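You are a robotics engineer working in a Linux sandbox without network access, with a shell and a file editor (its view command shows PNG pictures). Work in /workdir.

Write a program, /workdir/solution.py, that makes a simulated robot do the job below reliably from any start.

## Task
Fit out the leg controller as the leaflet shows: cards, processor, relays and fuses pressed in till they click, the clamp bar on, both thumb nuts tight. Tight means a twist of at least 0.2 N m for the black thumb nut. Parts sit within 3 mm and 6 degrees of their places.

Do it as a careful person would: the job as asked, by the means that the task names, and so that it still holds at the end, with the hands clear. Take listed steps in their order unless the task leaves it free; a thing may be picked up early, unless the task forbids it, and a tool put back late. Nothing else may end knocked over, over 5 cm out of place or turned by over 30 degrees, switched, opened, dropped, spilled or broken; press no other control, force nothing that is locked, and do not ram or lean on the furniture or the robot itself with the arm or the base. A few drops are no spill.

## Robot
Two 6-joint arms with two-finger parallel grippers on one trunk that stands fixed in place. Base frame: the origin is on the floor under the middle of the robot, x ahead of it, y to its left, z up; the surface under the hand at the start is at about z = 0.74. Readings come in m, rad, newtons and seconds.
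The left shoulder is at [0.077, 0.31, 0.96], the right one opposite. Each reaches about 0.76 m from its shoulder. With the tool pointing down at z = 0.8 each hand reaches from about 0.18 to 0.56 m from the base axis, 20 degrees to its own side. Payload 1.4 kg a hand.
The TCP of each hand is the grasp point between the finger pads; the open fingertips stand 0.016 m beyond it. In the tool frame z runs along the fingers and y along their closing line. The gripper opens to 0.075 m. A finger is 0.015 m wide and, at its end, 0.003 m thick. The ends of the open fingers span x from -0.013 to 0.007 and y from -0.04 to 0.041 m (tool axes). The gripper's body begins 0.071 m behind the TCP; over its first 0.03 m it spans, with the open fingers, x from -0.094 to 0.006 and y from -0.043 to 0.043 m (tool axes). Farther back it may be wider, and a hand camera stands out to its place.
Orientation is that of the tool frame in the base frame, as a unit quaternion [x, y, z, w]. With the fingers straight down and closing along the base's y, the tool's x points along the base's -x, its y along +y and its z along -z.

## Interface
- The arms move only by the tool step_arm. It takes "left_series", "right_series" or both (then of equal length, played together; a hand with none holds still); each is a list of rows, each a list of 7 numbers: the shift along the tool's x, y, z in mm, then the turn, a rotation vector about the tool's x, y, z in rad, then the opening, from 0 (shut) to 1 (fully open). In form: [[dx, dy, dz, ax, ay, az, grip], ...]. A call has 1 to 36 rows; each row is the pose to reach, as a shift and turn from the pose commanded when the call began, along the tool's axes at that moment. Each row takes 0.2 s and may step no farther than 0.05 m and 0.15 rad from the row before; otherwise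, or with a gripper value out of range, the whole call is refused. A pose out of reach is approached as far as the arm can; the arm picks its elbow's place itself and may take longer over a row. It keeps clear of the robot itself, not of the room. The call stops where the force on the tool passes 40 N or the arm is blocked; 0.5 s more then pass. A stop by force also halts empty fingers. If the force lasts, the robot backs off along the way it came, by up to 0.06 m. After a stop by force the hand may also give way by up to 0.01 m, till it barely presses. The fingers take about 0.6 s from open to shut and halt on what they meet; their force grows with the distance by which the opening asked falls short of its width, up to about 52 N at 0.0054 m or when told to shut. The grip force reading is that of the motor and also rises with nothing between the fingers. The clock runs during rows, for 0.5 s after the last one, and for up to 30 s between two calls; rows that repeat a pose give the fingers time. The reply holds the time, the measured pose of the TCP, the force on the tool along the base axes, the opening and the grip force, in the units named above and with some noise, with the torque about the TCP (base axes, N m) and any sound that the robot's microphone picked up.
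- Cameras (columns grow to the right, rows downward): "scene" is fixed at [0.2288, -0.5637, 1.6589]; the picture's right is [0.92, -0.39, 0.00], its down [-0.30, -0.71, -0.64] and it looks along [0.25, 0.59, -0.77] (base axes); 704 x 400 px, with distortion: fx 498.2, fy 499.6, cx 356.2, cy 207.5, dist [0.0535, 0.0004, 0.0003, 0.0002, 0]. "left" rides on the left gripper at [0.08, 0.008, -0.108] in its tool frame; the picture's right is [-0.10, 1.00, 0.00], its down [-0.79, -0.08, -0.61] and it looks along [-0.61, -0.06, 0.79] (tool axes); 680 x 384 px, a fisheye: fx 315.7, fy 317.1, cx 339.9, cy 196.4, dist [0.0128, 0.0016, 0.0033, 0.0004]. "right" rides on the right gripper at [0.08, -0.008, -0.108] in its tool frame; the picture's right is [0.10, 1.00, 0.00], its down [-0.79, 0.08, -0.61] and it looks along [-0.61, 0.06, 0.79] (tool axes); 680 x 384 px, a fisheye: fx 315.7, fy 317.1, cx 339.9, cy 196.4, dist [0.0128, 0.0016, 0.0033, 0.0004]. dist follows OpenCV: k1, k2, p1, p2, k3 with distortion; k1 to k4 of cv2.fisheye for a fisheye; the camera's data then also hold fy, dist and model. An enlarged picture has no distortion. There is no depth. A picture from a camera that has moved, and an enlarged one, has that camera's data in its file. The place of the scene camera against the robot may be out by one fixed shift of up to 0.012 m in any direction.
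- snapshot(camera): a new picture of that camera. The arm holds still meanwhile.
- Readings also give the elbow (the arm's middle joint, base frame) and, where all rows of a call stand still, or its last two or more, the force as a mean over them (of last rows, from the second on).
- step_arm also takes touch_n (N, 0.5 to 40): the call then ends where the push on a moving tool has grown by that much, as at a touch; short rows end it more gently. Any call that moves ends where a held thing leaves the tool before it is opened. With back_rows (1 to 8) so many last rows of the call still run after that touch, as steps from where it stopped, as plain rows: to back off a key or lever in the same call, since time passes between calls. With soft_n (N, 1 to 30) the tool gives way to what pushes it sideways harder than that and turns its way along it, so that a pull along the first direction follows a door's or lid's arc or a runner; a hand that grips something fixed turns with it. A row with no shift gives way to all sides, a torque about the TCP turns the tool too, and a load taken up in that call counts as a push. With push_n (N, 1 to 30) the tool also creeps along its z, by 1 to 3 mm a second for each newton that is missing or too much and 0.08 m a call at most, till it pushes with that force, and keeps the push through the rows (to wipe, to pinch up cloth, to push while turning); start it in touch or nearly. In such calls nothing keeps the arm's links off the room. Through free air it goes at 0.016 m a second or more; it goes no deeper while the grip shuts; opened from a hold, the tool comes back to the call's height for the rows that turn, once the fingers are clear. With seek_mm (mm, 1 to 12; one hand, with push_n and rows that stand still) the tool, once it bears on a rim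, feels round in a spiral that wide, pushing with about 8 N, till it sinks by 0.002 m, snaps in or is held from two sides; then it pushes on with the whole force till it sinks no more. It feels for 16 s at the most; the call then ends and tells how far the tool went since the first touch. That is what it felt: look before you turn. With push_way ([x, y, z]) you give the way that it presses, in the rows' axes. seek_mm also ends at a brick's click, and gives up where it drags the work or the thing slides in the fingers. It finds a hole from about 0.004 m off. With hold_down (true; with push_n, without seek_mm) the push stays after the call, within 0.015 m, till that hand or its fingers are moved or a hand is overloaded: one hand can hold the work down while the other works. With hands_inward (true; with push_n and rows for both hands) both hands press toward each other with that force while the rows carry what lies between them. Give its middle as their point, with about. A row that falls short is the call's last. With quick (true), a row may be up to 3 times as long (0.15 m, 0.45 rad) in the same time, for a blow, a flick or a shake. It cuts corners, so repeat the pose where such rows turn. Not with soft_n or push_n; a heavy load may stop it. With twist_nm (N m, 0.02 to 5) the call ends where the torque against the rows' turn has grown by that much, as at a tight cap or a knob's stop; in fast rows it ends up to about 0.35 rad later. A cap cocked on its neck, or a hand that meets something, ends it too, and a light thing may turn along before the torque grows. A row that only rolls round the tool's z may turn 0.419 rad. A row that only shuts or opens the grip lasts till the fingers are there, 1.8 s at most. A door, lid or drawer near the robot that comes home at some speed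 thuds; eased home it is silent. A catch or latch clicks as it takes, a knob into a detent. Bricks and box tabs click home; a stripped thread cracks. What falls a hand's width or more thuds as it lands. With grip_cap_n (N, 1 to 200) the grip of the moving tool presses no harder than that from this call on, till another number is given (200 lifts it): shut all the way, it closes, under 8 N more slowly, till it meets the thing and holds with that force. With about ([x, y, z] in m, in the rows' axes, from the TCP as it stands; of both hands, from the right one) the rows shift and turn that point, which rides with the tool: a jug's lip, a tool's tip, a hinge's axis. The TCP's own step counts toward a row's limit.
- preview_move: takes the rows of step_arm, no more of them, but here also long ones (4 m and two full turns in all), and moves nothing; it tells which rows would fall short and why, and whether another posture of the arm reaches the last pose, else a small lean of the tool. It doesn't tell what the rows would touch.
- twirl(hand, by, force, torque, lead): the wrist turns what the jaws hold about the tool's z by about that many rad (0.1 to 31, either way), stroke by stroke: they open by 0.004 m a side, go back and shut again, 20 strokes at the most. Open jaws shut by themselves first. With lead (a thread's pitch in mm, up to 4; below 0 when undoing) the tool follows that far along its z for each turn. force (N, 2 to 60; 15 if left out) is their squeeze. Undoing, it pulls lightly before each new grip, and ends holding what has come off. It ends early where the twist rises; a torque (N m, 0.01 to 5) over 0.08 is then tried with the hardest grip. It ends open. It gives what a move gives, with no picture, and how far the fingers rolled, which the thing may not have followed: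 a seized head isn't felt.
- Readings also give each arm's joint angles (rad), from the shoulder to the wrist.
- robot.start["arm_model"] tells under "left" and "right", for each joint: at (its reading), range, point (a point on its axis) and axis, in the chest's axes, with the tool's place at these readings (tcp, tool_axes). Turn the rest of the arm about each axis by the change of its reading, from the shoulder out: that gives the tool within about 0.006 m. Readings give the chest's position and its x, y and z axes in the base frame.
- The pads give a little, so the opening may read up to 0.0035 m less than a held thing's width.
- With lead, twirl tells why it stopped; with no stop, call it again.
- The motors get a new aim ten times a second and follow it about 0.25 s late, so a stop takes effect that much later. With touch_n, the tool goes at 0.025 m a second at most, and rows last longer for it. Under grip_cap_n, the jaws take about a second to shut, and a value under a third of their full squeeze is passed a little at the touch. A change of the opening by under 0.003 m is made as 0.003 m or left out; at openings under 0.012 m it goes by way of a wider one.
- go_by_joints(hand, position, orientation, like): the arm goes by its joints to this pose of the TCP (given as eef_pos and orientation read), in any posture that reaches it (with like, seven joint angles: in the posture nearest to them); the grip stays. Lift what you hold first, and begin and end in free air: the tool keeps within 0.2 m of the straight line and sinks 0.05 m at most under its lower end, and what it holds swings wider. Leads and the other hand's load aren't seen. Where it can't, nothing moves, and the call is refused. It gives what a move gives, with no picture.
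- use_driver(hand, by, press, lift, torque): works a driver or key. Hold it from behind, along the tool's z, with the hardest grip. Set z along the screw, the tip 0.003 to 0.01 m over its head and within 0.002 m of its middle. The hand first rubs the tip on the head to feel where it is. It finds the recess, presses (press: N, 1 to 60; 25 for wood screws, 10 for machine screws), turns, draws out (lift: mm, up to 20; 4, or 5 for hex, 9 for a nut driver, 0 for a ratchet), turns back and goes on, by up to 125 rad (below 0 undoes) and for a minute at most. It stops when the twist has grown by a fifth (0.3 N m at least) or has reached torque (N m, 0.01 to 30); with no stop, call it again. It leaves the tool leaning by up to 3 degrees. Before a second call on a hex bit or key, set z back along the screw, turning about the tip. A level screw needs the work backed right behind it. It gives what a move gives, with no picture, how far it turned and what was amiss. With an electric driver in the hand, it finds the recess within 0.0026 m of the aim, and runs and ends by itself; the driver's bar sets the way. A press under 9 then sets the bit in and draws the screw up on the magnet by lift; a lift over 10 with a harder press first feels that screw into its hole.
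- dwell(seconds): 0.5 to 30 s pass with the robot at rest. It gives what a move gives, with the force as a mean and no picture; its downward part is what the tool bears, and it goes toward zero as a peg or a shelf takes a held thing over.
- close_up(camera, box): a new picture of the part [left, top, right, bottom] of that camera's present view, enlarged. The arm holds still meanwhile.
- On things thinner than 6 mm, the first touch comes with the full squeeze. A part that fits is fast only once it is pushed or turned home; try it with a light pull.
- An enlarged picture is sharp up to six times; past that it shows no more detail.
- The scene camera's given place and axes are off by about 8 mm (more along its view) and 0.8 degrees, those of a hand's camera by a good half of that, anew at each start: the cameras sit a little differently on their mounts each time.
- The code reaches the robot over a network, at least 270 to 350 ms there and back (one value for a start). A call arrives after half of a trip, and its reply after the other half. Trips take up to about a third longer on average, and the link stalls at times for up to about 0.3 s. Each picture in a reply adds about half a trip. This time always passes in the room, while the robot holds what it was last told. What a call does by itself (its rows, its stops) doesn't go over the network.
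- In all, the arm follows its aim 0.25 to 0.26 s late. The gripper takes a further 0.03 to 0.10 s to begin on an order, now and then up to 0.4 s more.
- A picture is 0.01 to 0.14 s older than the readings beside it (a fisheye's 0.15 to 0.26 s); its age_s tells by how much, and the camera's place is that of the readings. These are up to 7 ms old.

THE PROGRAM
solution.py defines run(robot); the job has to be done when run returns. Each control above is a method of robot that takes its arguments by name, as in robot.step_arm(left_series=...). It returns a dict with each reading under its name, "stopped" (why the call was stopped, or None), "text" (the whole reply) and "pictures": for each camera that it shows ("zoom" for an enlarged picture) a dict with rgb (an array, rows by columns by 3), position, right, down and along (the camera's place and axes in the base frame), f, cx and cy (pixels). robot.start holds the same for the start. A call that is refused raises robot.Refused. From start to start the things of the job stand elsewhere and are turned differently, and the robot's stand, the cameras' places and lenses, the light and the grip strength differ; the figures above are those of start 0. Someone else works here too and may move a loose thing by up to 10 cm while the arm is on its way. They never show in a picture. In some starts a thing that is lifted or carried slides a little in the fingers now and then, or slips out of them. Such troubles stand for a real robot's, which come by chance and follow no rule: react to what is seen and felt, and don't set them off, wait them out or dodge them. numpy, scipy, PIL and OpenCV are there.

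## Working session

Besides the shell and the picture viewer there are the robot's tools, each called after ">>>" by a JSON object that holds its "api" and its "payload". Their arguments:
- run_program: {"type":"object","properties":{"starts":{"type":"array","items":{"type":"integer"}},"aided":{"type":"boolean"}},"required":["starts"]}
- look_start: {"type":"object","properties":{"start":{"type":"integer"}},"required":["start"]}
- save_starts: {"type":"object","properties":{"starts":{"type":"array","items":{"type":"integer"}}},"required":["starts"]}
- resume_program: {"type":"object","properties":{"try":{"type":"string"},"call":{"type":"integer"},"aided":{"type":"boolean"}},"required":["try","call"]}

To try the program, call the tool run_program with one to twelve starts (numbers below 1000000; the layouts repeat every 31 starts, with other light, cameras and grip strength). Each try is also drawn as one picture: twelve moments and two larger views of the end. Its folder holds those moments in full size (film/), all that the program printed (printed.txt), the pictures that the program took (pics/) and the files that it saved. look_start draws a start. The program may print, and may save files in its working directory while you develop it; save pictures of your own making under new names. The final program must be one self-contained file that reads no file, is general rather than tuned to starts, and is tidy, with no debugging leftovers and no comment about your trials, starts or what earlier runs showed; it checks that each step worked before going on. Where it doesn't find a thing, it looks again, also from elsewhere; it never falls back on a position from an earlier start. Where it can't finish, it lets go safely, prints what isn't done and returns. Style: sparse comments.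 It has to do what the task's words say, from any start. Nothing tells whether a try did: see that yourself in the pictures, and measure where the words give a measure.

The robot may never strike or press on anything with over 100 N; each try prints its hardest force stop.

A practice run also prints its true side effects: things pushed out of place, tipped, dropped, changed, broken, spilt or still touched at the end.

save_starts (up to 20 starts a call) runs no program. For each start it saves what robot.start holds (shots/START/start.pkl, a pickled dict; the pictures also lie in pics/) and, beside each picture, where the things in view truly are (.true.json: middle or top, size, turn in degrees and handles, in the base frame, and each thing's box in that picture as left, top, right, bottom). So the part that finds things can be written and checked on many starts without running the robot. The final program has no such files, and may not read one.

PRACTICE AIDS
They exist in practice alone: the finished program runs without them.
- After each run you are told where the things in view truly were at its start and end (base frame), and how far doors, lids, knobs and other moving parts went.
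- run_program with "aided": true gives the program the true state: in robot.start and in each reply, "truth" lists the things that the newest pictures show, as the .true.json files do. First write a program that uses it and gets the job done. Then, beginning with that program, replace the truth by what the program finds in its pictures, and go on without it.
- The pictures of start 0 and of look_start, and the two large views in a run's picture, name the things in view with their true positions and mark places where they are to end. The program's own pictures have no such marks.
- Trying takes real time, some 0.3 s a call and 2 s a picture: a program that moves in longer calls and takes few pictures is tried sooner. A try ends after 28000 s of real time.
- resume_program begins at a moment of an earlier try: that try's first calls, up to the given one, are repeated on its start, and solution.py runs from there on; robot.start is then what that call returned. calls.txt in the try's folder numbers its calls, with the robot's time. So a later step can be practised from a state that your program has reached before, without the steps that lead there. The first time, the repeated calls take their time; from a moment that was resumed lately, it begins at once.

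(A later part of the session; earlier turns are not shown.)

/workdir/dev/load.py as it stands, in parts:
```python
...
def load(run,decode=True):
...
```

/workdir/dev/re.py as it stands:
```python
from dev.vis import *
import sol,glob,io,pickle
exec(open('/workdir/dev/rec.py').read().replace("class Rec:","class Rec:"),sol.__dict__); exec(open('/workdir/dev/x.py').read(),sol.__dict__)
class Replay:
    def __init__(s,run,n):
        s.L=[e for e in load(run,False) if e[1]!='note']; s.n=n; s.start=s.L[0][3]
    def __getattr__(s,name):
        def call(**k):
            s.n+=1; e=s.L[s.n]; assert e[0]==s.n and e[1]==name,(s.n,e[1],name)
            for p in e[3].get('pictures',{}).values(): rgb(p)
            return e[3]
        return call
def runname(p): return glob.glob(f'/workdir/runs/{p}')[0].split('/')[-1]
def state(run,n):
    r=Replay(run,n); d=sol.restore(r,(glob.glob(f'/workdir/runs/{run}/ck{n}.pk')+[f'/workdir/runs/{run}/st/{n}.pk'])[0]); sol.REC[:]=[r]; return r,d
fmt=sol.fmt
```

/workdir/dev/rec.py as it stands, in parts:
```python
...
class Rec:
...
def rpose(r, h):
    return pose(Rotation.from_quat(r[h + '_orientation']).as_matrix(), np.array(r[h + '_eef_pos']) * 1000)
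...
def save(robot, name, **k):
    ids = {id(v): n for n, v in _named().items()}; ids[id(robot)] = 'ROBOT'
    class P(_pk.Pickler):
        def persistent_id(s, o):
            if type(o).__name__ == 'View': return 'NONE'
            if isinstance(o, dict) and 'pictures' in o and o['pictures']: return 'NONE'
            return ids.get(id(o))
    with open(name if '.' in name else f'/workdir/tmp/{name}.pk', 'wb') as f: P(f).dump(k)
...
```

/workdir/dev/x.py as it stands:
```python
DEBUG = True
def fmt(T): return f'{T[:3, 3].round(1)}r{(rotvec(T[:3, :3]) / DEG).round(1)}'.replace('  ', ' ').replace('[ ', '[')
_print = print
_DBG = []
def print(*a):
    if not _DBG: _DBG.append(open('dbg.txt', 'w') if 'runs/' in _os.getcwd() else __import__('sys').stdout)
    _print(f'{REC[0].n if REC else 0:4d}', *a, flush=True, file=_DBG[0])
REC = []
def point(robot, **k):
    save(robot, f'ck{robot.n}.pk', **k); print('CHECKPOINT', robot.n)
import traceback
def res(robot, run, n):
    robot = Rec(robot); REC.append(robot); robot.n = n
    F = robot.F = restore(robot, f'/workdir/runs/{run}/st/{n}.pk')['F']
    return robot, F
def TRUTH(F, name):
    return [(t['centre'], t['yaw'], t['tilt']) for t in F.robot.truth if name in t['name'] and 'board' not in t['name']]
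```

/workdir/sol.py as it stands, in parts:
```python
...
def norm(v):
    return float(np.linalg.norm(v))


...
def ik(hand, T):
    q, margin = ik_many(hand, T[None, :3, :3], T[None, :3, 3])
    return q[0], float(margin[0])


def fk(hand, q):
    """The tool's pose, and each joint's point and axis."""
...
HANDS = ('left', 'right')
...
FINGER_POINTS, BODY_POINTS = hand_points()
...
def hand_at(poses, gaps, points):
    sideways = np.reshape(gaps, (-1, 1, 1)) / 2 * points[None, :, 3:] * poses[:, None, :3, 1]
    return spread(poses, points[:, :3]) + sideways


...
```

```bash
cd /workdir && export OMP_NUM_THREADS=1 OPENBLAS_NUM_THREADS=1; cat > dev/w2.py <<'E'
# all events where arms met / leant
from dev.re import *
import re as _re
def geo(r):
    out={}
    for h in HANDS:
        T=sol.rpose(r,h); q=ik(h,T)[0]; P=fk(h,q)[1]
        out[h]=dict(T=T,q=q,upper=np.linspace(P[1],P[2],14),fore=np.linspace(P[2],P[3],14),wrist=np.linspace(P[3],P[4],5),
                    hand=hand_at(T[None],r[h+'_finger_gap']*1000,BODY_POINTS)[0])
    return out
for run in sorted(glob.glob('/workdir/runs/'+sys.argv[1])):
    run=run.split('/')[-1]
    for n,name,k,r in load(run,False):
        t=r.get('text','')
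        if name!='note' and ('other arm' in t or 'leant' in t or 'itself' in t):
            g=geo(r); s=''
            for a in ('upper','fore','wrist','hand'):
                for b in ('upper','fore','wrist','hand'):
                    d=np.linalg.norm(g['left'][a][:,None]-g['right'][b],axis=2).min()
                    if d<(110 if 'hand' not in (a,b) else 70 if a!=b else 30): s+=f' L{a}-R{b} {d:.0f}'
            print(run,n,name,'|'.join(x.strip()[-75:] for x in _re.split(r'\||\n',t) if 'other arm' in x or 'leant' in x or 'itself' in x),s)
E
python3 -m dev.w2 '054*' | cut -c1-260 | head -60
```

```text
054_start16 281 step_arm  (row 20: the arm would meet the other arm; short by 0.018 m and 0.052 rad)|the left forearm leant on something, up to 8 N 
054_start16 282 step_arm the left forearm leant on something, up to 5 N 
054_start16 283 step_arm w 1 (row 1: the arm would meet the other arm; short by 0.003 m and 0.0 rad)|the left forearm leant on something, up to 5 N 
054_start16 284 step_arm the left forearm leant on something, up to 4 N 
054_start16 285 step_arm the left forearm leant on something, up to 4 N 
054_start16 287 go_by_joints the left forearm leant on something, up to 4 N 
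054_start16 292 step_arm  (row 20: the arm would meet the other arm; short by 0.015 m and 0.052 rad)|the left forearm leant on something, up to 6 N 
054_start16 293 step_arm the left forearm leant on something, up to 5 N 
054_start16 294 step_arm the left forearm leant on something, up to 4 N 
054_start16 296 go_by_joints the right forearm leant on something, up to 4 N 
054_start16 300 step_arm  (row 20: the arm would meet the other arm; short by 0.015 m and 0.052 rad)|the left forearm leant on something, up to 6 N 
054_start16 301 step_arm the left forearm leant on something, up to 5 N 
054_start16 302 step_arm w 1 (row 1: the arm would meet the other arm; short by 0.003 m and 0.0 rad)|the right forearm leant on something, up to 5 N 
054_start16 303 step_arm the left forearm leant on something, up to 4 N 
054_start16 304 step_arm the left forearm leant on something, up to 4 N 
054_start16 306 go_by_joints the left forearm leant on something, up to 4 N 
054_start16 311 step_arm  (row 20: the arm would meet the other arm; short by 0.014 m and 0.052 rad)|the left forearm leant on something, up to 9 N 
054_start16 319 step_arm  (row 20: the arm would meet the other arm; short by 0.015 m and 0.052 rad)|the left forearm leant on something, up to 8 N 
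054_start16 327 step_arm  (row 20: the arm would meet the other arm; short by 0.015 m and 0.052 rad)|the left forearm leant on something, up to 7 N 
054_start16 328 step_arm the left forearm leant on something, up to 4 N 
054_start16 329 step_arm the left forearm leant on something, up to 4 N 
054_start16 335 step_arm  (row 20: the arm would meet the other arm; short by 0.018 m and 0.052 rad)|the left forearm leant on something, up to 5 N 
054_start16 336 step_arm the left forearm leant on something, up to 4 N 
054_start16 337 step_arm the left forearm leant on something, up to 4 N 
054_start16 338 go_by_joints the right forearm leant on something, up to 4 N 
054_start19 561 step_arm blocked (hand on the other arm); the commanded pose is now the measured one 
054_start23 678 step_arm  (row 16: the arm would meet the other arm; short by 0.006 m and 0.035 rad) 
054_start23 686 step_arm  (row 16: the arm would meet the other arm; short by 0.004 m and 0.017 rad) 
054_start23 694 step_arm  (row 16: the arm would meet the other arm; short by 0.004 m and 0.017 rad) 
054_start23 704 step_arm w 1 (row 1: the arm would meet the other arm; short by 0.005 m and 0.0 rad) 
```

```bash
cd /workdir && export OMP_NUM_THREADS=1 OPENBLAS_NUM_THREADS=1; cat > dev/w3.py <<'E'
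from dev.re import *
def geo(r):
    out={}
    for h in HANDS:
        T=sol.rpose(r,h); q=ik(h,T)[0]; P=fk(h,q)[1]
        out[h]=dict(T=T,q=q,P=P,upper=np.linspace(P[1],P[2],14),fore=np.linspace(P[2],P[3],14),wrist=np.linspace(P[3],P[4],5),
                    hand=hand_at(T[None],r[h+'_finger_gap']*1000,BODY_POINTS)[0])
    return out
for a in sys.argv[1:]:
    run,n=a.split(':'); L=[e for e in load(run,False) if e[1]!='note']; r=L[int(n)][3]
    g=geo(r); s=[]
    for a_ in ('upper','fore','wrist','hand'):
        for b in ('upper','fore','wrist','hand'):
            D=np.linalg.norm(g['left'][a_][:,None]-g['right'][b],axis=2); i,j=np.unravel_index(D.argmin(),D.shape)
            s.append((round(D.min()),a_,b,(BODY_POINTS[i,:3].round() if a_=='hand' else i),(BODY_POINTS[j,:3].round() if b=='hand' else j)))
    print(a); [print('  ',x) for x in sorted(s,key=lambda x:x[0])[:4]]
    for h in HANDS: print('  ',h,g[h]['q'].round(2),fmt(g[h]['T']),g[h]['P'][2:5].round().tolist(), r[h+'_elbow'])
E
python3 -m dev.w3 054_start16:282 054_start19:561 054_start23:678; ls runs/054_start16/film; sed -n 271,292p runs/054_start19/dbg.txt | cut -c1-170;  sed -n 327,382p runs/054_start23/dbg.txt | cut -c1-170
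```

```text
054_start16:282
   (54, 'hand', 'hand', array([-91.,   0., -56.]), array([ 98.,  22., -92.]))
   (106, 'hand', 'fore', array([-94.,  48., -80.]), np.int64(10))
   (119, 'hand', 'wrist', array([-94.,  48., -66.]), np.int64(0))
   (146, 'hand', 'upper', array([ -67.,   23., -205.]), np.int64(13))
   left [-0.92  0.43  1.62  0.86  0.99  1.  ] [419.2  94. 1001.5]r[117.7 93.7 81.3] [[140.0, 196.0, 1200.0], [289.0, 3.0, 1138.0], [299.0, -11.0, 1066.0]] [0.1391, 0.197, 1.2]
   right [0.42 1.02 1.11 0.46 0.95 0.56] [485.1 54.3 871.3]r[-12. 154.3 90.3] [[284.0, -200.0, 1098.0], [502.0, -101.0, 1019.0], [538.0, -85.0, 957.0]] [0.284, -0.199, 1.0979]
054_start19:561
   (104, 'hand', 'hand', array([  6.,  16., -30.]), array([ -7.,  16., -30.]))
   (243, 'hand', 'wrist', array([  6.,   0., -30.]), np.int64(4))
   (248, 'wrist', 'hand', np.int64(1), array([-46.,  16., -30.]))
   (249, 'fore', 'hand', np.int64(13), array([-46.,  16., -30.]))
   left [-0.12  0.6   1.91  0.1  -1.26 -1.93] [455.5 78.3 953.3]r[75.1 -88.9 70.4] [[227.0, 279.0, 1179.0], [420.0, 255.0, 1018.0], [458.0, 250.0, 955.0]] [0.2272, 0.279, 1.1789]
   right [ 0.42  0.5   1.99 -0.74  1.09 -0.32] [456.8 30.6 963.9]r[-74.9 67.  57.7] [[194.0, -240.0, 1192.0], [373.0, -161.0, 1033.0], [440.0, -131.0, 1020.0]] [0.1941, -0.24, 1.192]
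054_start23:678
   (62, 'hand', 'hand', array([ -76.,    0., -161.]), array([-91.,   0., -56.]))
   (95, 'wrist', 'hand', np.int64(4), array([-91.,   0., -56.]))
   (115, 'fore', 'hand', np.int64(13), array([-94.,  21., -80.]))
   (157, 'hand', 'wrist', array([ -76.,    0., -205.]), np.int64(4))
   left [-0.86  0.73  1.4   0.75 -0.16  0.64] [361.6 -52.6 833.3]r[113.9 120.1 -15.7] [[188.0, 151.0, 1157.0], [344.0, -30.0, 1077.0], [356.0, -45.0, 1005.0]] [0.188, 0.1509, 1.1559]
   right [ 0.31  0.11  1.82  1.09  0.16 -1.22] [364.8 -217.6 946.9]r[-117.9 121.8  7.7] [[108.0, -285.0, 1222.0], [346.0, -209.0, 1192.0], [355.0, -206.0, 1118.0]] [0.108, -0.285, 1.2221]
00_0s.png
01_61s.png
02_177s.png
03_298s.png
04_472s.png
05_730s.png
06_1125s.png
07_1404s.png
08_1747s.png
09_2152s.png
10_2941s.png
11_3316s.png
 526 time green fuse 998 78
 526       way [ 8. -2.]
 530     inspect yellow fuse 0.43 0.41 [415.2 -320.9 761.2]r[-21.2 -178.3  0.5] 104 [ 0.7 -0.2 -0.4]
 530   plan yellow fuse 4.6 ('right', '[0. 3. -4.]r[-0. 0. 90.]', 8.6, '[415.9 -318.  765.3]r[-141.4 -111.3  0.8]')
 532     sight 0.56 161 0.82 308 [-0.1 -0.1 -0.7] 0.5
 535     sight 0.62 152 0.85 299 [ 0.2 -0.5 -0.9] 1.4
 538     miss [-0.3  0.1 -0.5]
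 539     shut 7.4 8.6
 541     lifted [-0.16  0.09 -1.01]
 542     hold 0.21 0.23 142 [-0.6 -0.5 2.1]r[-1.9 -0. -0.1] 7.4
 542   bring right inf 5.4 ('[0. -5.5 31. ]r[-119.3 119.3  15.7]', '[456.  92.8 947.5]r[-88.6 -17.1 -15.7]')
 542       way [45. 11. -4.]
 545     hold 0.18 0.17 139  7.4
 547     sight 0.62 81 0.88 366 [ 0.3 -1.2 -2.4] 0.4
 552     sight 0.68 78 0.87 362 [-0.1 -0.4 -0.3] 0.6
 557     miss [ 1.5 -1.2  0.2]
 558     shut 12.7 8.6
 560       way [ 1. -8.]
 561       ! stopped in row 7 (right hand): the arm was blocked (hand on the other arm); the commanded pose is now the measured one None
 561 TROUBLE Trouble the right arm was stopped in row 7 (right hand): the arm was blocked (hand on the other arm); the commanded pose is now the measured one 
 564     parted left 4.2 [0.  0. -55.]r[0. 0. 0.]
 566     hold 0.11 0.26 103 [-1.3 -2.4 -1.8]r[-5.7 0.2 0. ] 8.2
 658 time yellow fuse 1240 92
 662     inspect clamp bar 0.8 0 [532.6 235.3 760.5]r[0.1 -0.1 90.5] 2 [ 0.4  0.7 -0.1]
 662   plan clamp bar 5.4 ('left', '[90. 0. 10.]r[180.  0.  0.]', 20.0, '[531.9 325.2 769.4]r[-126.7 -127.7  -0.2]')
 664     sight 0.65 264 0.92 3763 [-0.5  0.4  1.1] 0.3
 668     sight 0.61 225 0.91 3230 [0.  0.2 0.1] 0.1
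 671     miss [ 0.6 -0.5  0. ]
 672     shut 19.1 20.0
 674     lifted [ 0.06  0.11 -1.21]
 675     hold 0.54 0.52 164  19.1
 675   bring left inf 5.0 ('[-72.4  0.  17. ]r[0. 150.  0.]', '[360.8 -140.3 855. ]r[-16.4 14.2 90.1]')
 675       way [  8. -18.]
 677     hold 0.57 0.58 163  19.1
 678       ! stopped short None
 678 TROUBLE Trouble the right arm was stopped short 
 681     hold 0.55 0.55 165  19.1
 681   bring left inf 5.0 ('[-72.4  0.  17. ]r[0. 150.  0.]', '[360.8 -140.3 855. ]r[-16.4 14.2 90.1]')
 682       anchored [ 0.   0.  -0.2] 0.2
 685     hold 0.55 0.56 163  19.1
 686       ! stopped short None
 686 TROUBLE Trouble the right arm was stopped short 
 689     hold 0.56 0.58 164  19.1
 689   bring left inf 5.0 ('[-72.4  0.  17. ]r[0. 150.  0.]', '[360.8 -140.3 855. ]r[-16.4 14.2 90.1]')
 690       anchored [0.  0.3 0.1] 0.2
 693     hold 0.56 0.56 163  18.8
 694       ! stopped short None
 694 TROUBLE Trouble the right arm was stopped short 
 697     hold 0.58 0.61 161  18.8
 697   bring left inf 5.0 ('[-72.4  0.  17. ]r[0. 150.  0.]', '[360.8 -140.3 855. ]r[-16.4 14.2 90.1]')
 698       anchored [-0.1  0.4  0. ] 0.0
 701     hold 0.54 0.54 162  18.8
 703     sight 0.88 178 0.95 3163 [-0.2 -1.5 -2.2] 0.1
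 704       ! stopped short None
 706 TROUBLE Trouble the right arm was stopped short 
 708 TROUBLE Trouble there is no place to lay the clamp bar 
 711     hold 0.55 0.57 161  18.8
 711   bring left inf 6.1 ('[-84.7  0.  15.7]r[0. 150.  0.]', '[360.8 -140.3 855. ]r[-16.4 14.2 90.1]')
 712       anchored [-0.2  0.7  0.5] 0.2
 715     hold 0.53 0.56 162  18.8
 717     sight 0.89 165 0.94 2897 [ 0.7 -2.3 -1.1] 0.2
 721     sight 0.87 171 0.95 2664 [ 0.  -0.4  0.1] 0.1
 724     miss [-0.4 -0.1  0.1]
 725     shut 18.8 20.0
 727       way [ 2. -1.]
 730     hold 0.81 0.82 160 [-0.1 -0.1 0.8]r[0. -0.1 -0.1] 18.8
 730   bring right 3.9 3.9 False
 732     hold 0.74 0.75 158  18.8
 732     offset [1.6 -1.8 40.6]r[0.6 -0.7 0.3]
 735     hold 0.76 0.77 159  18.8
 735     offset [1.  0.5 30.2]r[-0.2 0. -0.1]
 741     landed [0.3 -0.2 17.7]r[0.1 -0. -0.1] [0, 0]
 743       anchored [ 0.4  0.6 -1.8] 0.1
 744     hold 0.74 0.74 147  18.8
 744     offset [0.9 0.9 2.4]r[-0.5 0.8 -0.3]
 751     inspect clamp bar 0.76 0 [554.3 -59.7 812.7]r[0.7 -0.3 -96.4] 1 [-0.2  0.7 -0.8]
 751   stands [-0.3 0.2 2.4]r[0.6 0.3 -0.1]
 751 time clamp bar 1412 102
```

```bash
cd /workdir && grep -E '^(281|282|292|300|311|319|327|335|338) ' runs/054_start16/calls.txt | cut -c1-60; python3 - <<'E'
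from PIL import Image
im=Image.open('/workdir/runs/054_start16/film/05_730s.png'); print(im.size); im.resize((im.width*2,im.height*2),Image.LANCZOS).save('/workdir/tmp/a.png')
E
```

```text
281 591.9 s step_arm
282 593.1 s step_arm
292 613.3 s step_arm
300 630.8 s step_arm
311 651.7 s step_arm
319 669.3 s step_arm
327 687.0 s step_arm
335 704.5 s step_arm
338 708.5 s go_by_joints
(640, 400)
```

View /workdir/tmp/a.png

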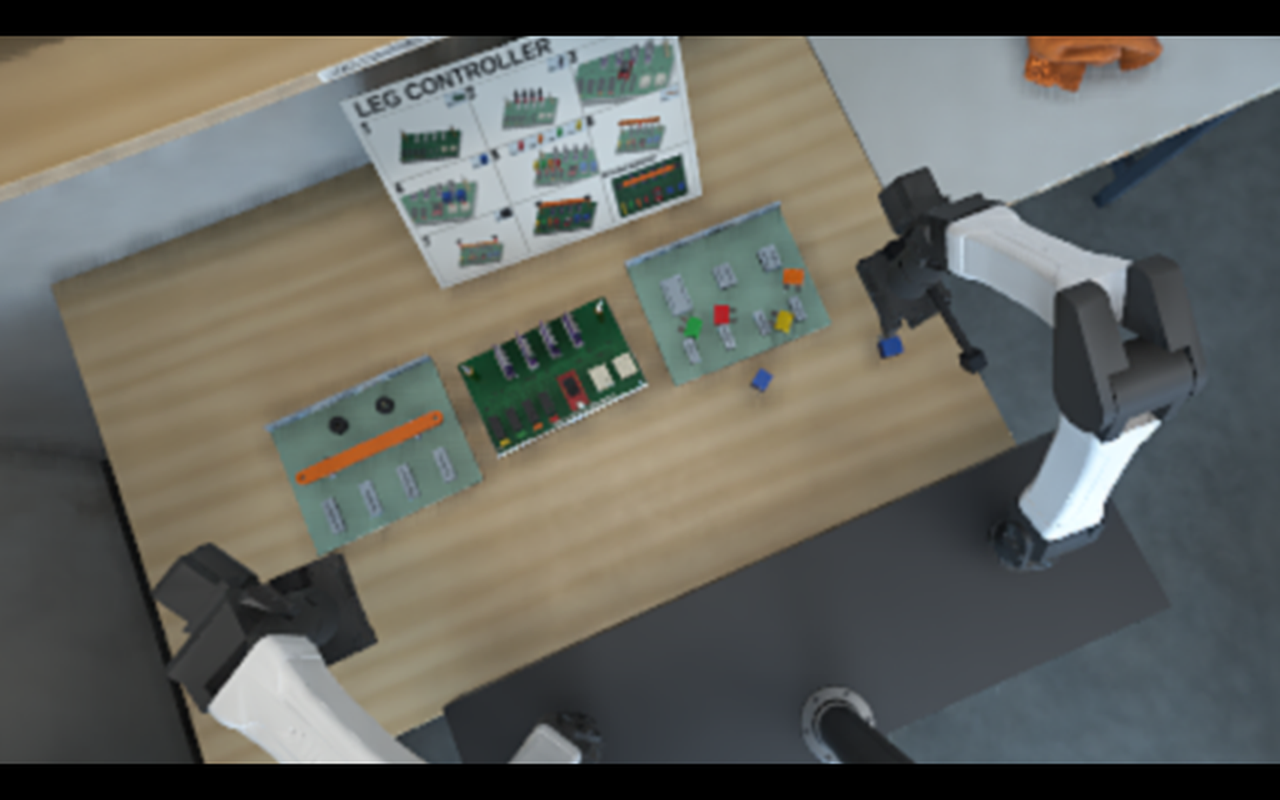

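```bash
cd /workdir && export OMP_NUM_THREADS=1 OPENBLAS_NUM_THREADS=1; cat > dev/w4.py <<'E'
from dev.re import *
def geo(r):
    out={}
    for h in HANDS:
        T=sol.rpose(r,h); q=ik(h,T)[0]; P=fk(h,q)[1]
        out[h]=dict(T=T,q=q,P=P,fore=np.linspace(P[2],P[3],14),wrist=np.linspace(P[3],P[4],5),
                    hand=hand_at(T[None],r[h+'_finger_gap']*1000,BODY_POINTS)[0])
    return out
rows=[]
for run in sorted(glob.glob('/workdir/runs/054*')+glob.glob('/workdir/runs/04[2-5]*')):
    run=run.split('/')[-1]; cur=None
    if not glob.glob(f'/workdir/runs/{run}/log.pk'): continue
    for n,name,k,r in load(run,False):
        if name=='note' or 'left_eef_pos' not in r or 'right_eef_pos' not in r: continue
        if norm(np.array(r['left_eef_pos'])-r['right_eef_pos'])>0.3:
            if cur: rows.append(cur); cur=None
            continue
        g=geo(r); D=lambda a,b: min(np.linalg.norm(g['left'][a][:,None]-g['right'][b],axis=2).min(),np.linalg.norm(g['right'][a][:,None]-g['left'][b],axis=2).min())
        v=np.array([D('hand','fore'),D('hand','wrist'),D('wrist','wrist'),D('fore','wrist')]); bad='other arm' in r['text'] or 'leant' in r['text']
        cur=[run,n,v,bad] if cur is None else [run,cur[1],np.minimum(cur[2],v),cur[3] or bad]
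print(len(rows))
for x in sorted(rows,key=lambda x:x[2][:2].min())[:34]: print(x[0],x[1],x[2].round(),x[3])
print([ (x[0],x[1],x[2].round()) for x in rows if x[3]])
print(np.percentile([x[2][:2].min() for x in rows],[10,25,50,75]))
E
python3 -m dev.w4
```

```text
221
043_start9 590 [106.  56. 214. 250.] False
054_start23 186 [116.  61. 215. 172.] False
045_start9 622 [ 85.  66. 226. 232.] True
043_start20 189 [131.  71. 232. 248.] False
043_start20 129 [131.  72. 233. 251.] False
054_start7 409 [134.  73. 231. 235.] False
045_start14 631 [129.  86. 246. 259.] False
045_start6 356 [147.  87. 247. 232.] False
054_start22 256 [156.  91. 253. 261.] False
054_start23 716 [122.  93. 164. 171.] False
043_start14 646 [135.  94. 253. 267.] False
054_start23 694 [112.  94. 179. 179.] True
054_start23 702 [113.  94. 179. 179.] True
054_start24 240 [130.  94. 255. 268.] False
054_start23 678 [115.  95. 181. 181.] True
045_start9 636 [141.  96. 181. 201.] False
054_start23 686 [115.  96. 181. 181.] True
054_start19 391 [140.  98. 238. 238.] False
054_start23 371 [151.  98. 250. 281.] False
045_start10 342 [159.  99. 259. 238.] False
054_start13 327 [148. 100. 259. 306.] False
045_start7 253 [146. 100. 241. 241.] False
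054_start7 313 [147. 100. 242. 242.] False
045_start14 471 [159. 101. 248. 242.] False
054_start15 700 [148. 101. 254. 254.] False
043_start1 388 [149. 101. 238. 233.] False
054_start21 518 [158. 102. 262. 249.] False
054_start16 1023 [145. 103. 246. 246.] False
054_start15 442 [127. 104. 238. 233.] False
043_start14 214 [139. 105. 244. 230.] False
054_start16 311 [105. 121. 231. 167.] True
054_start16 281 [106. 119. 227. 166.] True
054_start11 446 [162. 106. 254. 254.] False
054_start16 292 [106. 119. 228. 167.] True
[('045_start9', 622, array([ 85.,  66., 226., 232.])), ('054_start16', 281, array([106., 119., 227., 166.])), ('054_start16', 292, array([106., 119., 228., 167.])), ('054_start16', 300, array([106., 120., 228., 167.])), ('054_start16', 311, array([105., 121., 231., 167.])), ('054_start16', 319, array([106., 120., 228., 167.])), ('054_start16', 327, array([107., 120., 228., 167.])), ('054_start16', 335, array([106., 120., 228., 167.])), ('054_start19', 546, array([235., 225., 369., 371.])), ('054_start23', 678, array([115.,  95., 181., 181.])), ('054_start23', 686, array([115.,  96., 181., 181.])), ('054_start23', 694, array([112.,  94., 179., 179.])), ('054_start23', 702, array([113.,  94., 179., 179.]))]
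[100.4  127.05 149.81 180.04]
```

```bash
cd /workdir && sed -n 311,470p runs/054_start16/dbg.txt | cut -c1-150 | grep -v -E 'anchored|way \['
```

```text
 582 time orange fuse 997 88
 587     inspect green fuse 0.69 0.47 [511.1 -54.9 755.6]r[97.1 46.4 -98.6] 1 [ 0.3 -0.4  0.4]
 587   plan green fuse 10.4 ('right', '[-12.8 -6.5  5.1]r[-75.7 58.1 -58.1]', 31.8, '[503.1 -54.7 768.9]r[57.2 156.8 -7.4]')
 589     sight 0.84 135 0.8 587 [-1.   0.6  0.6] 0.1
 593     sight 0.83 128 0.8 556 [ 0.   0.  -0.2] 0.1
 596     miss [-0.6 -0.6 -0.3]
 597     shut 31.4 31.8
 599     lifted [-0.41 -0.1  -0.81]
 600     hold 0.3 0.29 168  31.4
 600   bring right inf 4.0 ('[-0. 0. 23.]r[0. 180.  0.]', '[350.8 94.5 854.6]r[-43.2 41.8 51.7]')
 602     hold 0.18 0.34 156 [2.4 -1.5 -0. ]r[-0. -0. -15.] 31.4
 602   bring right inf 4.9 ('[3.1 0. 21.9]r[0. 165.  0.]', '[408.8 12.3 869.6]r[-45.8 36.1 17. ]')
 604     hold 0.31 0.31 159  31.4
 606     sight 0.44 52 0.69 205 [-2.9 -1.6  0.1] 3.6
 610     sight 0.6 37 0.68 182 [ 0.9 -0.6 -1.4] 1.6
 613     miss [0.7 0.  0.3]
 614     shut 29.3 28.8
 619     hold 0.27 0.27 161 [0.8 0.2 -0.3]r[0.1 1.3 0. ] 29.1
 619     rehold 0.61 [-0.5 0.2 1.5]r[0.5 -3.2 11.1]
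 619   bring left 0.9 0.9 False
 621     hold 0.22 0.24 144  29.0
 621     offset [5.9 1.6 42.9]r[0.6 -0.9 -0.4]
 625     hold 0.25 0.28 132  29.0
 625     offset [-0.3 -0.9 20.4]r[0. -0.1 -0. ]
 631     landed [-0.5 0.5 10.5]r[0.1 -0.  0. ] [0. 0.]
 634     offset [0.2 1.1 10.5]r[0.2 0.2 0.2]
 638     offset [1.  1.3 10.4]r[0.9 -0.4 -0.8]
 638     rests -0.1 -0.1
 645     hold 0.25 0.27 132  29.0
 645     offset [0.5 -0.2 21.1]r[0.2 0. 0.1]
 651     landed [-1.4 -0.6 10.5]r[-0.2 -0.  0.1] [-0.74 -0.46]
 654     offset [0.3 -0.1 10.5]r[-0. -0.2 0. ]
 658     offset [0.7 0.2 10.3]r[0.1 -1. -0.7]
 658     rests -0.2 -0.2
 665     hold 0.25 0.26 132  28.9
 665     offset [2.5 0.8 23.8]r[0.5 -0.2 -0.2]
 671     landed [-1.5 0.4 10.5]r[0.2 0.2 -0. ] [-1.09 -0.65]
 674     offset [-1.2 0.7 10.5]r[0.2 -0.1 0.1]
 678     offset [-1.  1.1 10.4]r[0.3 0. -0.3]
 678     rests -0.1 -0.1
 685     hold 0.29 0.3 136  28.9
 685     offset [-0.1 0.6 22.1]r[0.4 -0.2 0.2]
 691     landed [-2.3 0. 10.4]r[-0.  0.1 -0.1] [-1.47  0.02]
 694     offset [-1.9 0.5 10.5]r[0.2 0.1 0.4]
 698     offset [-1.5 0.7 10.4]r[0.9 0.5 -0.9]
 698     rests -0.1 -0.1
 705     hold 0.28 0.28 136  28.9
 705     offset [-0.6 -0.9 21.6]r[0. -0.2 0.2]
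 711     landed [-1.6 -0.6 10.3]r[-0.1 0.  0.2] [-0.84 -1.21]
 714     offset [-0.9 -0.4 10.6]r[0.1 -0.1 0.3]
 718     offset [-0.8 -0.2 10.4]r[0.8 0.6 -0.5]
 718     rests -0.1 -0.1
 722 TROUBLE Trouble the green fuse does not find its slots 
 725     hold 0.28 0.3 159  28.8
 725     rehold 0.52 [0.1 0.3 0.3]r[0.5 0.5 8.7]
 725   bring left 3.3 3.3 False
 727     hold 0.28 0.28 136  28.8
 727     offset [2.5 -2.1 30.4]r[-0.4 0.2 -0.1]
 731     hold 0.3 0.3 131  28.8
 731     offset [-0.  1.1 21. ]r[0.2 -0.2 0.2]
 737     landed [-0.9 0.7 10.9]r[-0.2 0.  0.2] [0. 0.]
 740     offset [-0.1 0.9 11. ]r[0.2 -0.1 0.2]
 744     offset [0.6 1.3 11. ]r[0.7 -1.5 -0.8]
 744     rests 0.5 0.5
 751     hold 0.29 0.29 136  28.8
 751     offset [0.4 1.2 22.7]r[0.2 -0.1 0. ]
 758     landed [-0.5 0.5 10.7]r[0.1 0.1 0.1] [-0.74 -0.23]
 761     offset [0.2 0.5 10.6]r[0.1 -0.2 -0. ]
 765     offset [0.5 0.7 10.5]r[0.4 -0.3 -0.6]
 765     rests 0.0 0.1
 772     hold 0.3 0.3 132  28.8
 772     offset [0.9 0.5 22. ]r[0.2 -0.1 0.1]
 778     landed [-1.1 -0.4 10.5]r[-0.1 -0.1 0.1] [-0.74 -0.38]
 781     offset [-0.5 -0.2 10.5]r[0.1 -0.2 0.2]
 785     offset [0.1 -0.4 10.5]r[0.8 -0.4 -0.9]
 785     rests -0.0 -0.0
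 792     hold 0.3 0.29 135  28.8
 792     offset [1.3 1. 23.8]r[0.3 -0.2 0. ]
 798     landed [-0.5 -1. 10.5]r[-0.1 0.1 0.3] [-0.7  -0.55]
 801     offset [0.7 0.1 10.4]r[0.1 -0.3 -0. ]
 805     offset [1.  0. 10.4]r[0.2 -0.4 -0.5]
 805     rests -0.1 -0.1
 812     hold 0.25 0.24 138  28.7
 812     offset [2.5 1. 21.9]r[0.1 -0.3 -0.2]
 819     landed [-2.2 1.9 10.4]r[0.1 0. 0.2] [-1.15  1.05]
 822     offset [-1.7 2.3 10.5]r[0.4 -0.1 0.2]
 826     offset [-1.5 0.2 10.6]r[0.6 -0.3 -1. ]
 826     rests 0.0 0.0
 830 TROUBLE Trouble the green fuse does not find its slots 
 833     hold 0.34 0.36 154  28.7
 833   bring left 5.2 5.2 False
 835     hold 0.35 0.34 135  28.7
 835     offset [0.3 -1.9 30.8]r[-0.6 0.1 0.3]
 839     hold 0.29 0.28 138  28.7
 839     offset [0.8 -0.2 22.6]r[0.3 -0.1 0. ]
 844     landed [-0.1 0.4 10.3]r[0.1 -0.  0.1] [0. 0.]
 847     offset [0.9 0.7 10.4]r[0.1 -0.1 0.2]
 851     offset [1.3 0.8 10.5]r[0.8 0.1 -0.4]
 851     rests -0.1 -0.1
 857     hold 0.3 0.29 137  28.6
 857     offset [1.4 0.1 20.8]r[-0.1 -0.2 -0.2]
 863     landed [-2.1 1.6 10.4]r[0.2 0.1 0.2] [-0.82 -0.21]
 866     offset [-1.2 1.7 10.6]r[0.5 0. 0.3]
 870     offset [-1.  2.1 10.5]r[0.8 -0.6 -0.5]
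 870     rests -0.0 -0.0
 877     hold 0.35 0.32 141  28.6
 877     offset [0.6 -0.8 21.1]r[-0.1 0. -0. ]
 883     landed [0. -0.4 10.9]r[-0.1 -0.1 -0. ] [-0.7  -0.55]
 886     offset [0.8 0. 10.4]r[0.1 -0.3 0.1]
 890     offset [1. -0.5 10.5]r[0.6 0. -0.4]
 890     rests -0.1 -0.1
 897     hold 0.3 0.28 138  28.5
 897     offset [2.6 0. 24. ]r[0.3 -0.3 -0.1]
 904     landed [-1.2 0.2 10.5]r[0.3 0.1 -0. ] [-0.38 -1.28]
 907     offset [-0.7 0.4 10.2]r[0.3 0. 0. ]
 911     offset [-0.8 0.6 10.2]r[1.1 1.6 -0.1]
 911     rests -0.3 -0.3
 917     hold 0.41 0.37 139  28.4
 917     offset [-1.1 -1.4 22. ]r[0.1 -0.2 0.1]
 924     landed [-1.8 -1.4 10.6]r[0.1 0.1 0.1] [-1.13 -1.5 ]
 927     offset [-0.8 -1.2 10.6]r[0.3 0.1 0.1]
 931     offset [-0.8 -0.6 9.9]r[1.6 -0.2 -1.3]
 931     rests -0.6 -0.7
 935 TROUBLE Trouble the green fuse does not find its slots 
 938     hold 0.34 0.34 162  28.4
 938   bring left 7.7 7.7 False
 940     hold 0.42 0.38 139  28.4
 940     offset [0.4 -2. 30.9]r[-0.5 -0.1 0.2]
 944     hold 0.44 0.4 140  28.4
 944     offset [0.7 -0.2 20.5]r[0.2 -0.1 0.1]
 949     landed [0.  0.5 11.3]r[0.1 -0. -0. ] [0. 0.]
 952     offset [0.9 0.8 11.2]r[0.2 -0.1 0.2]
 956     offset [1.2 1.1 11.1]r[0.2 -0.5 -0.5]
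 956     rests 0.6 0.7
 963     hold 0.37 0.34 137  28.3
 963     offset [1.  1.4 23.3]r[0.2 -0.  0.1]
 969     landed [-1.2 -0.9 10.6]r[-0.1 0.1 0. ] [-0.65 -0.29]
 972     offset [0.6 -1.1 10.6]r[-0.1 0.  0.1]
 976     offset [1.2 -1. 10.6]r[0.3 0.3 -0.8]
 976     rests 0.1 0.1
 983     hold 0.38 0.35 137  28.3
 983     offset [1.  0.8 24.7]r[0.4 -0.3 0.2]
```

```bash
cd /workdir && sed -n 272,460p runs/054_start25/dbg.txt | cut -c1-150 | grep -v -E 'anchored|way \[|rests|landed' | awk '/offset/{c++; if(c%3) next} {print}'
```

```text
 524 time green fuse 1029 76
 529     inspect yellow fuse 0.61 0.38 [622.3 -253.6 757.6]r[-71.9 67.2 72.9] 2 [-0.8 -1.4  3.3]
 529   plan yellow fuse inf None
 529     shifts [(np.float64(2.0), array([-75.,   0.])), (np.float64(2.0), array([-60.,   0.])), (np.float64(2.2), array([-90.,   0.])), (np.float64(3
 529     drag right [ 622. -244.  760.] [-75.   0.   0.] [620. -240.2 776.9]r[-130.5 101.7  -2.5]
 531     sight 0.68 159 0.9 650 [ 0.9 -0.8  2.8] 1.1
 535     sight 0.64 149 0.88 613 [-0.   0.5 -1. ] 0.5
 539       gone [-1.5 -0.1  0. ] [-1.03 -0.57  5.28]
 540       gone [-5.7  0.   0. ] [5.57 0.13 4.52]
 541       gone [-19.7   0.3   0. ] [5.1  0.36 3.36]
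 542       gone [-35.6  -0.2   0. ] [ 5.02 -0.15  3.06]
 543       gone [-50.7   0.    0. ] [4.28 0.06 3.26]
 544       gone [-65.9   0.4   0. ] [4.38 0.01 3.01]
 545       gone [-74.5   0.    0. ] [3.91 0.31 3.45]
 551     inspect yellow fuse 0.76 0.59 [556.7 -252.5 756.1]r[-72.2 66.7 73.9] 1 [ 7.9  1.3 -1.3]
 551   plan yellow fuse 4.8 ('right', '[-14.  0.  7.5]r[127.3  0. 127.3]', 28.8, '[556.2 -245.2 769.7]r[-120.7 -132.1  -0.1]')
 553     sight 0.69 143 0.92 725 [ 0.7 -0.2 -0.6] 0.4
 556     sight 0.67 135 0.91 722 [ 0.  -0.1  0. ] 0.3
 559     miss [-0.2  0.  -0.7]
 560     shut 27.9 28.8
 562     lifted [-0.25 -0.11 -0.96]
 563     hold 0.73 0.74 156 [-0.7 -0.1 0.4]r[-0.2 0.1 -0. ] 27.9
 563   bring right inf 4.0 ('[0. -3.3 22.9]r[-119.3 119.3  15.7]', '[318.3 -47.1 850.3]r[-43.4 36.2 114.4]')
 565     hold 0.84 0.84 156  27.9
 567     sight 0.23 66 0.33 296 [-1.9 -3.6  0.7] 1.3
 567     sight 0.25 64 0.34 297 [-1.5 -3.   1. ] 1.2
 567     sight 0.25 79 0.26 366 [-2.1 10.5 12.5] 1.7
 569 TROUBLE Trouble the yellow fuse does not show as expected 
 572     hold 0.85 0.85 156  27.9
 572   bring right inf 5.5 ('[0.  3.2 33.4]r[-119.3 119.3  15.7]', '[368.7 -14.1 855.7]r[-43.1  0.5 117.6]')
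 575     hold 0.86 0.87 155  27.9
 577     sight 0.43 73 0.35 305 [-0.4 -1.6 -1.4] 1.6
 577     sight 0.43 71 0.35 306 [-0.1 -0.7 -0.1] 1.5
 577     sight 0.42 73 0.35 303 [-0.2 -0.8 -0.5] 1.9
 581     sight 0.37 69 0.42 305 [0.2 0.6 0.2] 1.2
 581     sight 0.38 70 0.42 306 [-0.1 -0.1 -0.6] 1.2
 581     sight 0.38 70 0.42 306 [ 0.1  0.3 -0.1] 1.1
 584     miss [0.1 0.2 0.1]
 585     shut 8.3 8.6
 590     hold 0.33 0.41 99 [0.1 0.2 -1.5]r[6.2 0.4 -0.2] 8.3
 590   bring left 0.9 0.9 False
 592     hold 0.44 0.47 89  8.3
 595     hold 0.43 0.47 81  8.3
 602     offset [1.9 0. 10.2]r[-0. -0.2 0.4]
 612     hold 0.47 0.52 79  8.3
 621     offset [1.9 -0.4 10.4]r[-0.3 -0.6 0.2]
 632     hold 0.49 0.49 79  8.3
 641     offset [1.4 0.5 10.5]r[-0.1 -0.4 0.3]
 652     hold 0.48 0.46 77  8.3
 660     offset [0.2 0.1 10.1]r[-0.3 -0.1 0.3]
 671     hold 0.5 0.5 82  8.3
 679     offset [0.9 0.2 10.4]r[-0.  0.2 0.4]
 687 TROUBLE Trouble the yellow fuse does not find its slots 
 690     hold 0.5 0.52 105  8.3
 690   bring left 2.9 2.9 False
 692     hold 0.51 0.51 83  8.3
 695     hold 0.49 0.49 80  8.3
 695     offset [0.2 -1.3 23. ]r[-0.3 -0.3 0. ]
 715     hold 0.5 0.49 80  8.3
 715     offset [-0.1 -0.4 22.1]r[0.1 -0.1 0.3]
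 735     hold 0.5 0.53 84  8.3
 735     offset [0.7 -0.1 24.1]r[-0.1 -0.6 0.3]
 756     hold 0.52 0.53 80  8.3
 756     offset [-0.3 -1.6 21.7]r[-0.2 -0.4 0.2]
 776     hold 0.48 0.49 81  8.3
 776     offset [-1.3 0.9 20.3]r[0. -0.2 0.3]
 793 TROUBLE Trouble the yellow fuse does not find its slots 
 796     hold 0.49 0.51 102  8.3
 796   bring left 4.9 4.9 False
 798     hold 0.49 0.5 85  8.3
 798     offset [1.1 -0.1 37. ]r[-0.1 -0.5 0.3]
 801     hold 0.48 0.49 79  8.3
 813     offset [0.8 -1.2 10. ]r[-0.8 0. -0.4]
 820     hold 0.49 0.5 81  8.3
 833     offset [0.3 0.3 10.5]r[-0. -0.6 -0.3]
 840     hold 0.48 0.53 79  8.3
 853     offset [0.1 -1.2 10.3]r[-0. -0.5 -0.4]
 860     hold 0.48 0.48 81  8.3
 872     offset [0.2 1.2 10.7]r[-0.4 -0. -0.2]
 879     hold 0.49 0.49 85  8.3
 891     offset [-0.5 -2.2 10. ]r[-0.7 -0.2 -0.2]
 895 TROUBLE Trouble the yellow fuse does not find its slots 
 910     inspect yellow fuse 0.07 0.92 [356.2 159.9 750.3]r[-72.1 -13.1 -5.6] 103 [-3.3  4.7 -5.9]
 910 TROUBLE Lost the yellow fuse is not where it was 
 918       pushed? 0.31 0.29 [-0.4 -0.3  0.1]
 920    cand yellow [347. 172. 759.] 0.67 3 [0.66]
 924     inspect yellow fuse 0.0 0.96 [350. 164.4 750.6]r[-74.8 -71.8 -76. ] 10 [ 2.1 -0.5  5.3]
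 924 TROUBLE Lost the yellow fuse is not where it was 
 930       pushed? 0.44 0.41 [2.9 0.8 0.1]
 934    cand yellow [271. 218. 750.] 0.41 3 [0.44]
 935       ! stopped short None
 935 TROUBLE Trouble the left arm was stopped short 
 942     inspect yellow fuse 0.57 0.48 [270.9 209.8 745.5]r[-68.2 -69.5 -67.5] 2 [-1.3 -0.6 -0. ]
 942   plan yellow fuse 4.2 ('left', '[12.8 0.  7.5]r[-0. -90. -0.]', 28.8, '[270.8 217.3 757.7]r[-124.9 -128.9  0.7]')
 944     sight 0.84 140 0.94 736 [ 1.2 -0.  -1.5] 0.4
 947     sight 0.82 135 0.94 727 [-1.9  1.9  1.5] 0.2
 952     miss [ 1.3 -0.7 -1.4]
 953     shut 27.9 28.8
 955     lifted [ 0.16  0.36 -0.96]
 956     hold 0.5 0.5 153  27.9
 956   bring left inf 3.6 ('[0. 3. 25.]r[127.3 127.3 -0. ]', '[445.2 84.7 855.9]r[35.3 -25.1 80.3]')
 958     hold 0.45 0.45 155  27.9
 960     sight 0.62 88 0.91 330 [0.7 0.3 0.8] 0.5
 964     sight 0.68 66 0.89 356 [-2.  -2.4  2.2] 1.0
 967     miss [ 0.4  0.6 -0.9]
 968     shut 8.4 8.6
 973     hold 0.49 0.52 57 [0.1 -1.5 -2.1]r[0.9 0.2 -0. ] 8.3
```

```bash
cd /workdir && sed -n 159,275p runs/054_start22/dbg.txt | cut -c1-150 | grep -v -E 'anchored|way \[' | head -90
```

```text
 291 time relay 565 51
 296     inspect relay 0.11 0.81 [557.8 -386.1 754.2]r[60.7 -18.4 -61.6] 149 [ 2.7 -5.1  2.9]
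 298     inspect relay 0.11 0.49 [542.8 -380.  764.9]r[89.8 103.7 44.2] 41 [-1.5  5.5  5.1]
 300     inspect relay 0.07 0.68 [544.1 -378.8 763.4]r[88.8 103.2 45.2] 40 [-0.1  6.7  3.7]
 300 TROUBLE Lost the relay is not where it was 
 310    cand blue [ 556. -383.  761.] 0.85 3 [0.67]
 314     inspect relay 0.56 0.79 [544. -385.1 752.9]r[-73.8 61.3 -61.7] 4 [ 1.8 -0.9  0.8]
 314   plan relay 4.9 ('right', '[0. -12.9 -0.3]r[-58.1 58.1 75.7]', 22.0, '[543.6 -385.2 766.9]r[-15. 164.1  1.9]')
 316     sight 0.81 196 0.87 831 [-1.1  0.4 -1. ] 0.1
 320     sight 0.83 194 0.87 824 [ 0.2 -0.  -0.1] 0.1
 325     miss [-0.3  0.5 -0.3]
 326     shut 21.1 22.0
 328     lifted [ 0.08  0.16 -0.99]
 329     hold 0.51 0.54 188 [-0.1 -1.4 0.6]r[-0.3 0. -0.1] 21.1
 329   bring right inf 4.6 ('[0.  7.3 31.2]r[110.4 110.4 -29.6]', '[433.2  1.2 854.9]r[-38.8 -12.1 -16.5]')
 331     hold 0.27 0.26 188  21.1
 331     rehold 0.54 [-1.7 28.8 29.3]r[93.8 -97.8 39.8]
 331   bring right 1.9 1.9 False
 333     hold 0.23 0.35 70 [-0.4 -0.2 -0.2]r[-0. -1.8 -0.1] 21.1
 333     offset [-3.7 1. 37.3]r[0.3 -1.6 -0.2]
 337     hold 0.37 0.37 65  21.1
 337     offset [1.4 2.6 21.3]r[0.1 -0.4 -0.3]
 343     landed [-0.3 2.7 9.6]r[0.5 0.1 -0.1] [0. 0.]
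 346     offset [24.3 -23.9 -26.4]r[-5. -6.6 -0.5]
 361     hold 0.38 0.41 65  21.1
 361     offset [0.  1.2 20.1]r[-0.2 0.1 0. ]
 366     landed [0.2 -1.6 6.5]r[-0.2 -0.3 0. ] [0. 0.]
 369     offset [24.1 -24.2 -26.6]r[-5.2 -6.6 -0.4]
 384     hold 0.39 0.41 65  21.1
 384     offset [0.1 0.9 20.7]r[-0.2 -0.1 0.1]
 388     landed [-0.3 -1.4 8.6]r[-0.2 0.1 0.1] [ 0.13 -0.13]
 391     offset [25.9 -28.5 -27.4]r[-5.9 -7. -0.4]
 407     hold 0.4 0.42 65  21.1
 407     offset [-0.4 1.3 21.1]r[0.1 -0.1 0.1]
 412     landed [-0.7 -1.6 5.4]r[-0.3 -0.1 0.1] [-0.49  0.53]
 415     offset [23.8 -24. -26.8]r[-5.1 -6.7 -0.5]
 430     hold 0.37 0.37 64  21.1
 430     offset [-0. -1.4 19.6]r[-0.2 -0.1 -0.1]
 435     landed [-0.3 -1.7 8.6]r[-0. -0.1 0.1] [ 0.05 -0.68]
 438     offset [26.1 -26.4 -27. ]r[-5.5 -6.9 -0.6]
 448 TROUBLE Trouble the relay does not find its slots 
 451     hold 0.31 0.3 64  21.1
 451   bring right 3.9 3.9 False
 453     hold 0.33 0.42 69  21.1
 453     offset [4.2 1.8 34.6]r[0.1 -0.5 -0.4]
 456     hold 0.39 0.42 66  21.1
 456     offset [0.4 0.4 20.4]r[0.2 -0.4 0. ]
 462     landed [-1.  1.4 9.8]r[0.2 0. 0. ] [0. 0.]
 465     offset [25.3 -26. -27.7]r[-5.6 -6.9 -0.4]
 481     hold 0.39 0.43 65  21.1
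 481     offset [-0.4 1.1 20.5]r[-0.2 0.1 0.2]
 487     landed [0.6 0.1 9. ]r[-0. -0. 0.] [ 0. -0.]
 490     offset [25.9 -23.6 -26.9]r[-5.1 -6.8 -0.6]
 505     hold 0.37 0.42 65  21.1
 505     offset [-0.3 0.3 20.7]r[0.1 -0.1 0.2]
 509     landed [-0.1 -1.  6.8]r[0.2 -0.1 0.1] [ 0.05 -0.21]
 512     offset [24.4 -26.6 -27.1]r[-5.4 -6.8 -0.3]
 528     hold 0.35 0.38 65  21.1
 528     offset [1. -0.3 19.8]r[0. -0.2 -0. ]
 533     landed [-0.2 -0.1 7.6]r[-0. -0. -0.1] [ 0.13 -0.39]
 536     offset [25. -27.5 -26.7]r[-5.7 -6.9 -0.3]
 552     hold 0.37 0.43 65  21.1
 552     offset [-0.2 1.6 20.4]r[0.3 -0.3 -0. ]
 557     landed [-1.4 0.1 8. ]r[-0.2 0.  0.4] [-0.22  1.4 ]
 560     offset [26.3 -25. -27.6]r[-5.4 -7. -0.5]
 570 TROUBLE Trouble the relay does not find its slots 
 573     hold 0.3 0.29 64  21.1
 573   bring right 5.9 5.9 False
 575     hold 0.4 0.46 71  21.1
 575     offset [3.5 1.5 35.4]r[0.2 -0.2 -0.2]
 578     hold 0.37 0.42 65  21.1
 578     offset [-0.1 0.9 21.4]r[0.2 -0.2 -0.2]
 584     landed [-0.3 -0.1 8.2]r[0.2 -0.  0. ] [0. 0.]
 587     offset [24.4 -26.6 -27.2]r[-5.5 -6.8 -0.4]
 603     hold 0.37 0.42 65  21.1
 603     offset [0.1 0.2 20.8]r[0.1 -0.1 0.1]
 608     landed [0.1 -0.9 7.1]r[-0.2 -0.2 0. ] [-0.  0.]
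 611     offset [25.1 -25.1 -26.8]r[-5.2 -6.9 -0.3]
 626     hold 0.39 0.24 65  21.1
 626     offset [-0.7 -0.9 20.8]r[0.1 -0.1 0.2]
 632     landed [0.8 -0.3 8.8]r[0.3 -0.4 -0. ] [ 0.19 -0.31]
 635     offset [25.9 -25.5 -26.4]r[-5.3 -6.8 -0.5]
 650     hold 0.36 0.39 65  21.1
 650     offset [-0.1 -1.6 20.2]r[-0.2 0.2 -0.1]
 655     landed [0.1 0.2 9.1]r[0.2 -0.2 0.1] [ 0.5  -1.06]
 658     offset [25.1 -25.5 -26.1]r[-5. -6.9 -0.4]
 674     hold 0.4 0.38 65  21.1
 674     offset [-0.4 -0.9 21.5]r[-0. -0.2 0.2]
 681     landed [0.1 -0.8 7.1]r[-0.1 0.1 -0. ] [-0.33 -1.26]
 684     offset [26.1 -26.1 -27.4]r[-5.4 -6.7 -0.6]
```

```bash
cd /workdir && export OMP_NUM_THREADS=1 OPENBLAS_NUM_THREADS=1; python3 -m dev.hv 054_start22:329 054_start22:331 054_start22:337 054_start25:590 054_start25:595 054_start25:602
```

```text
(no output)
```

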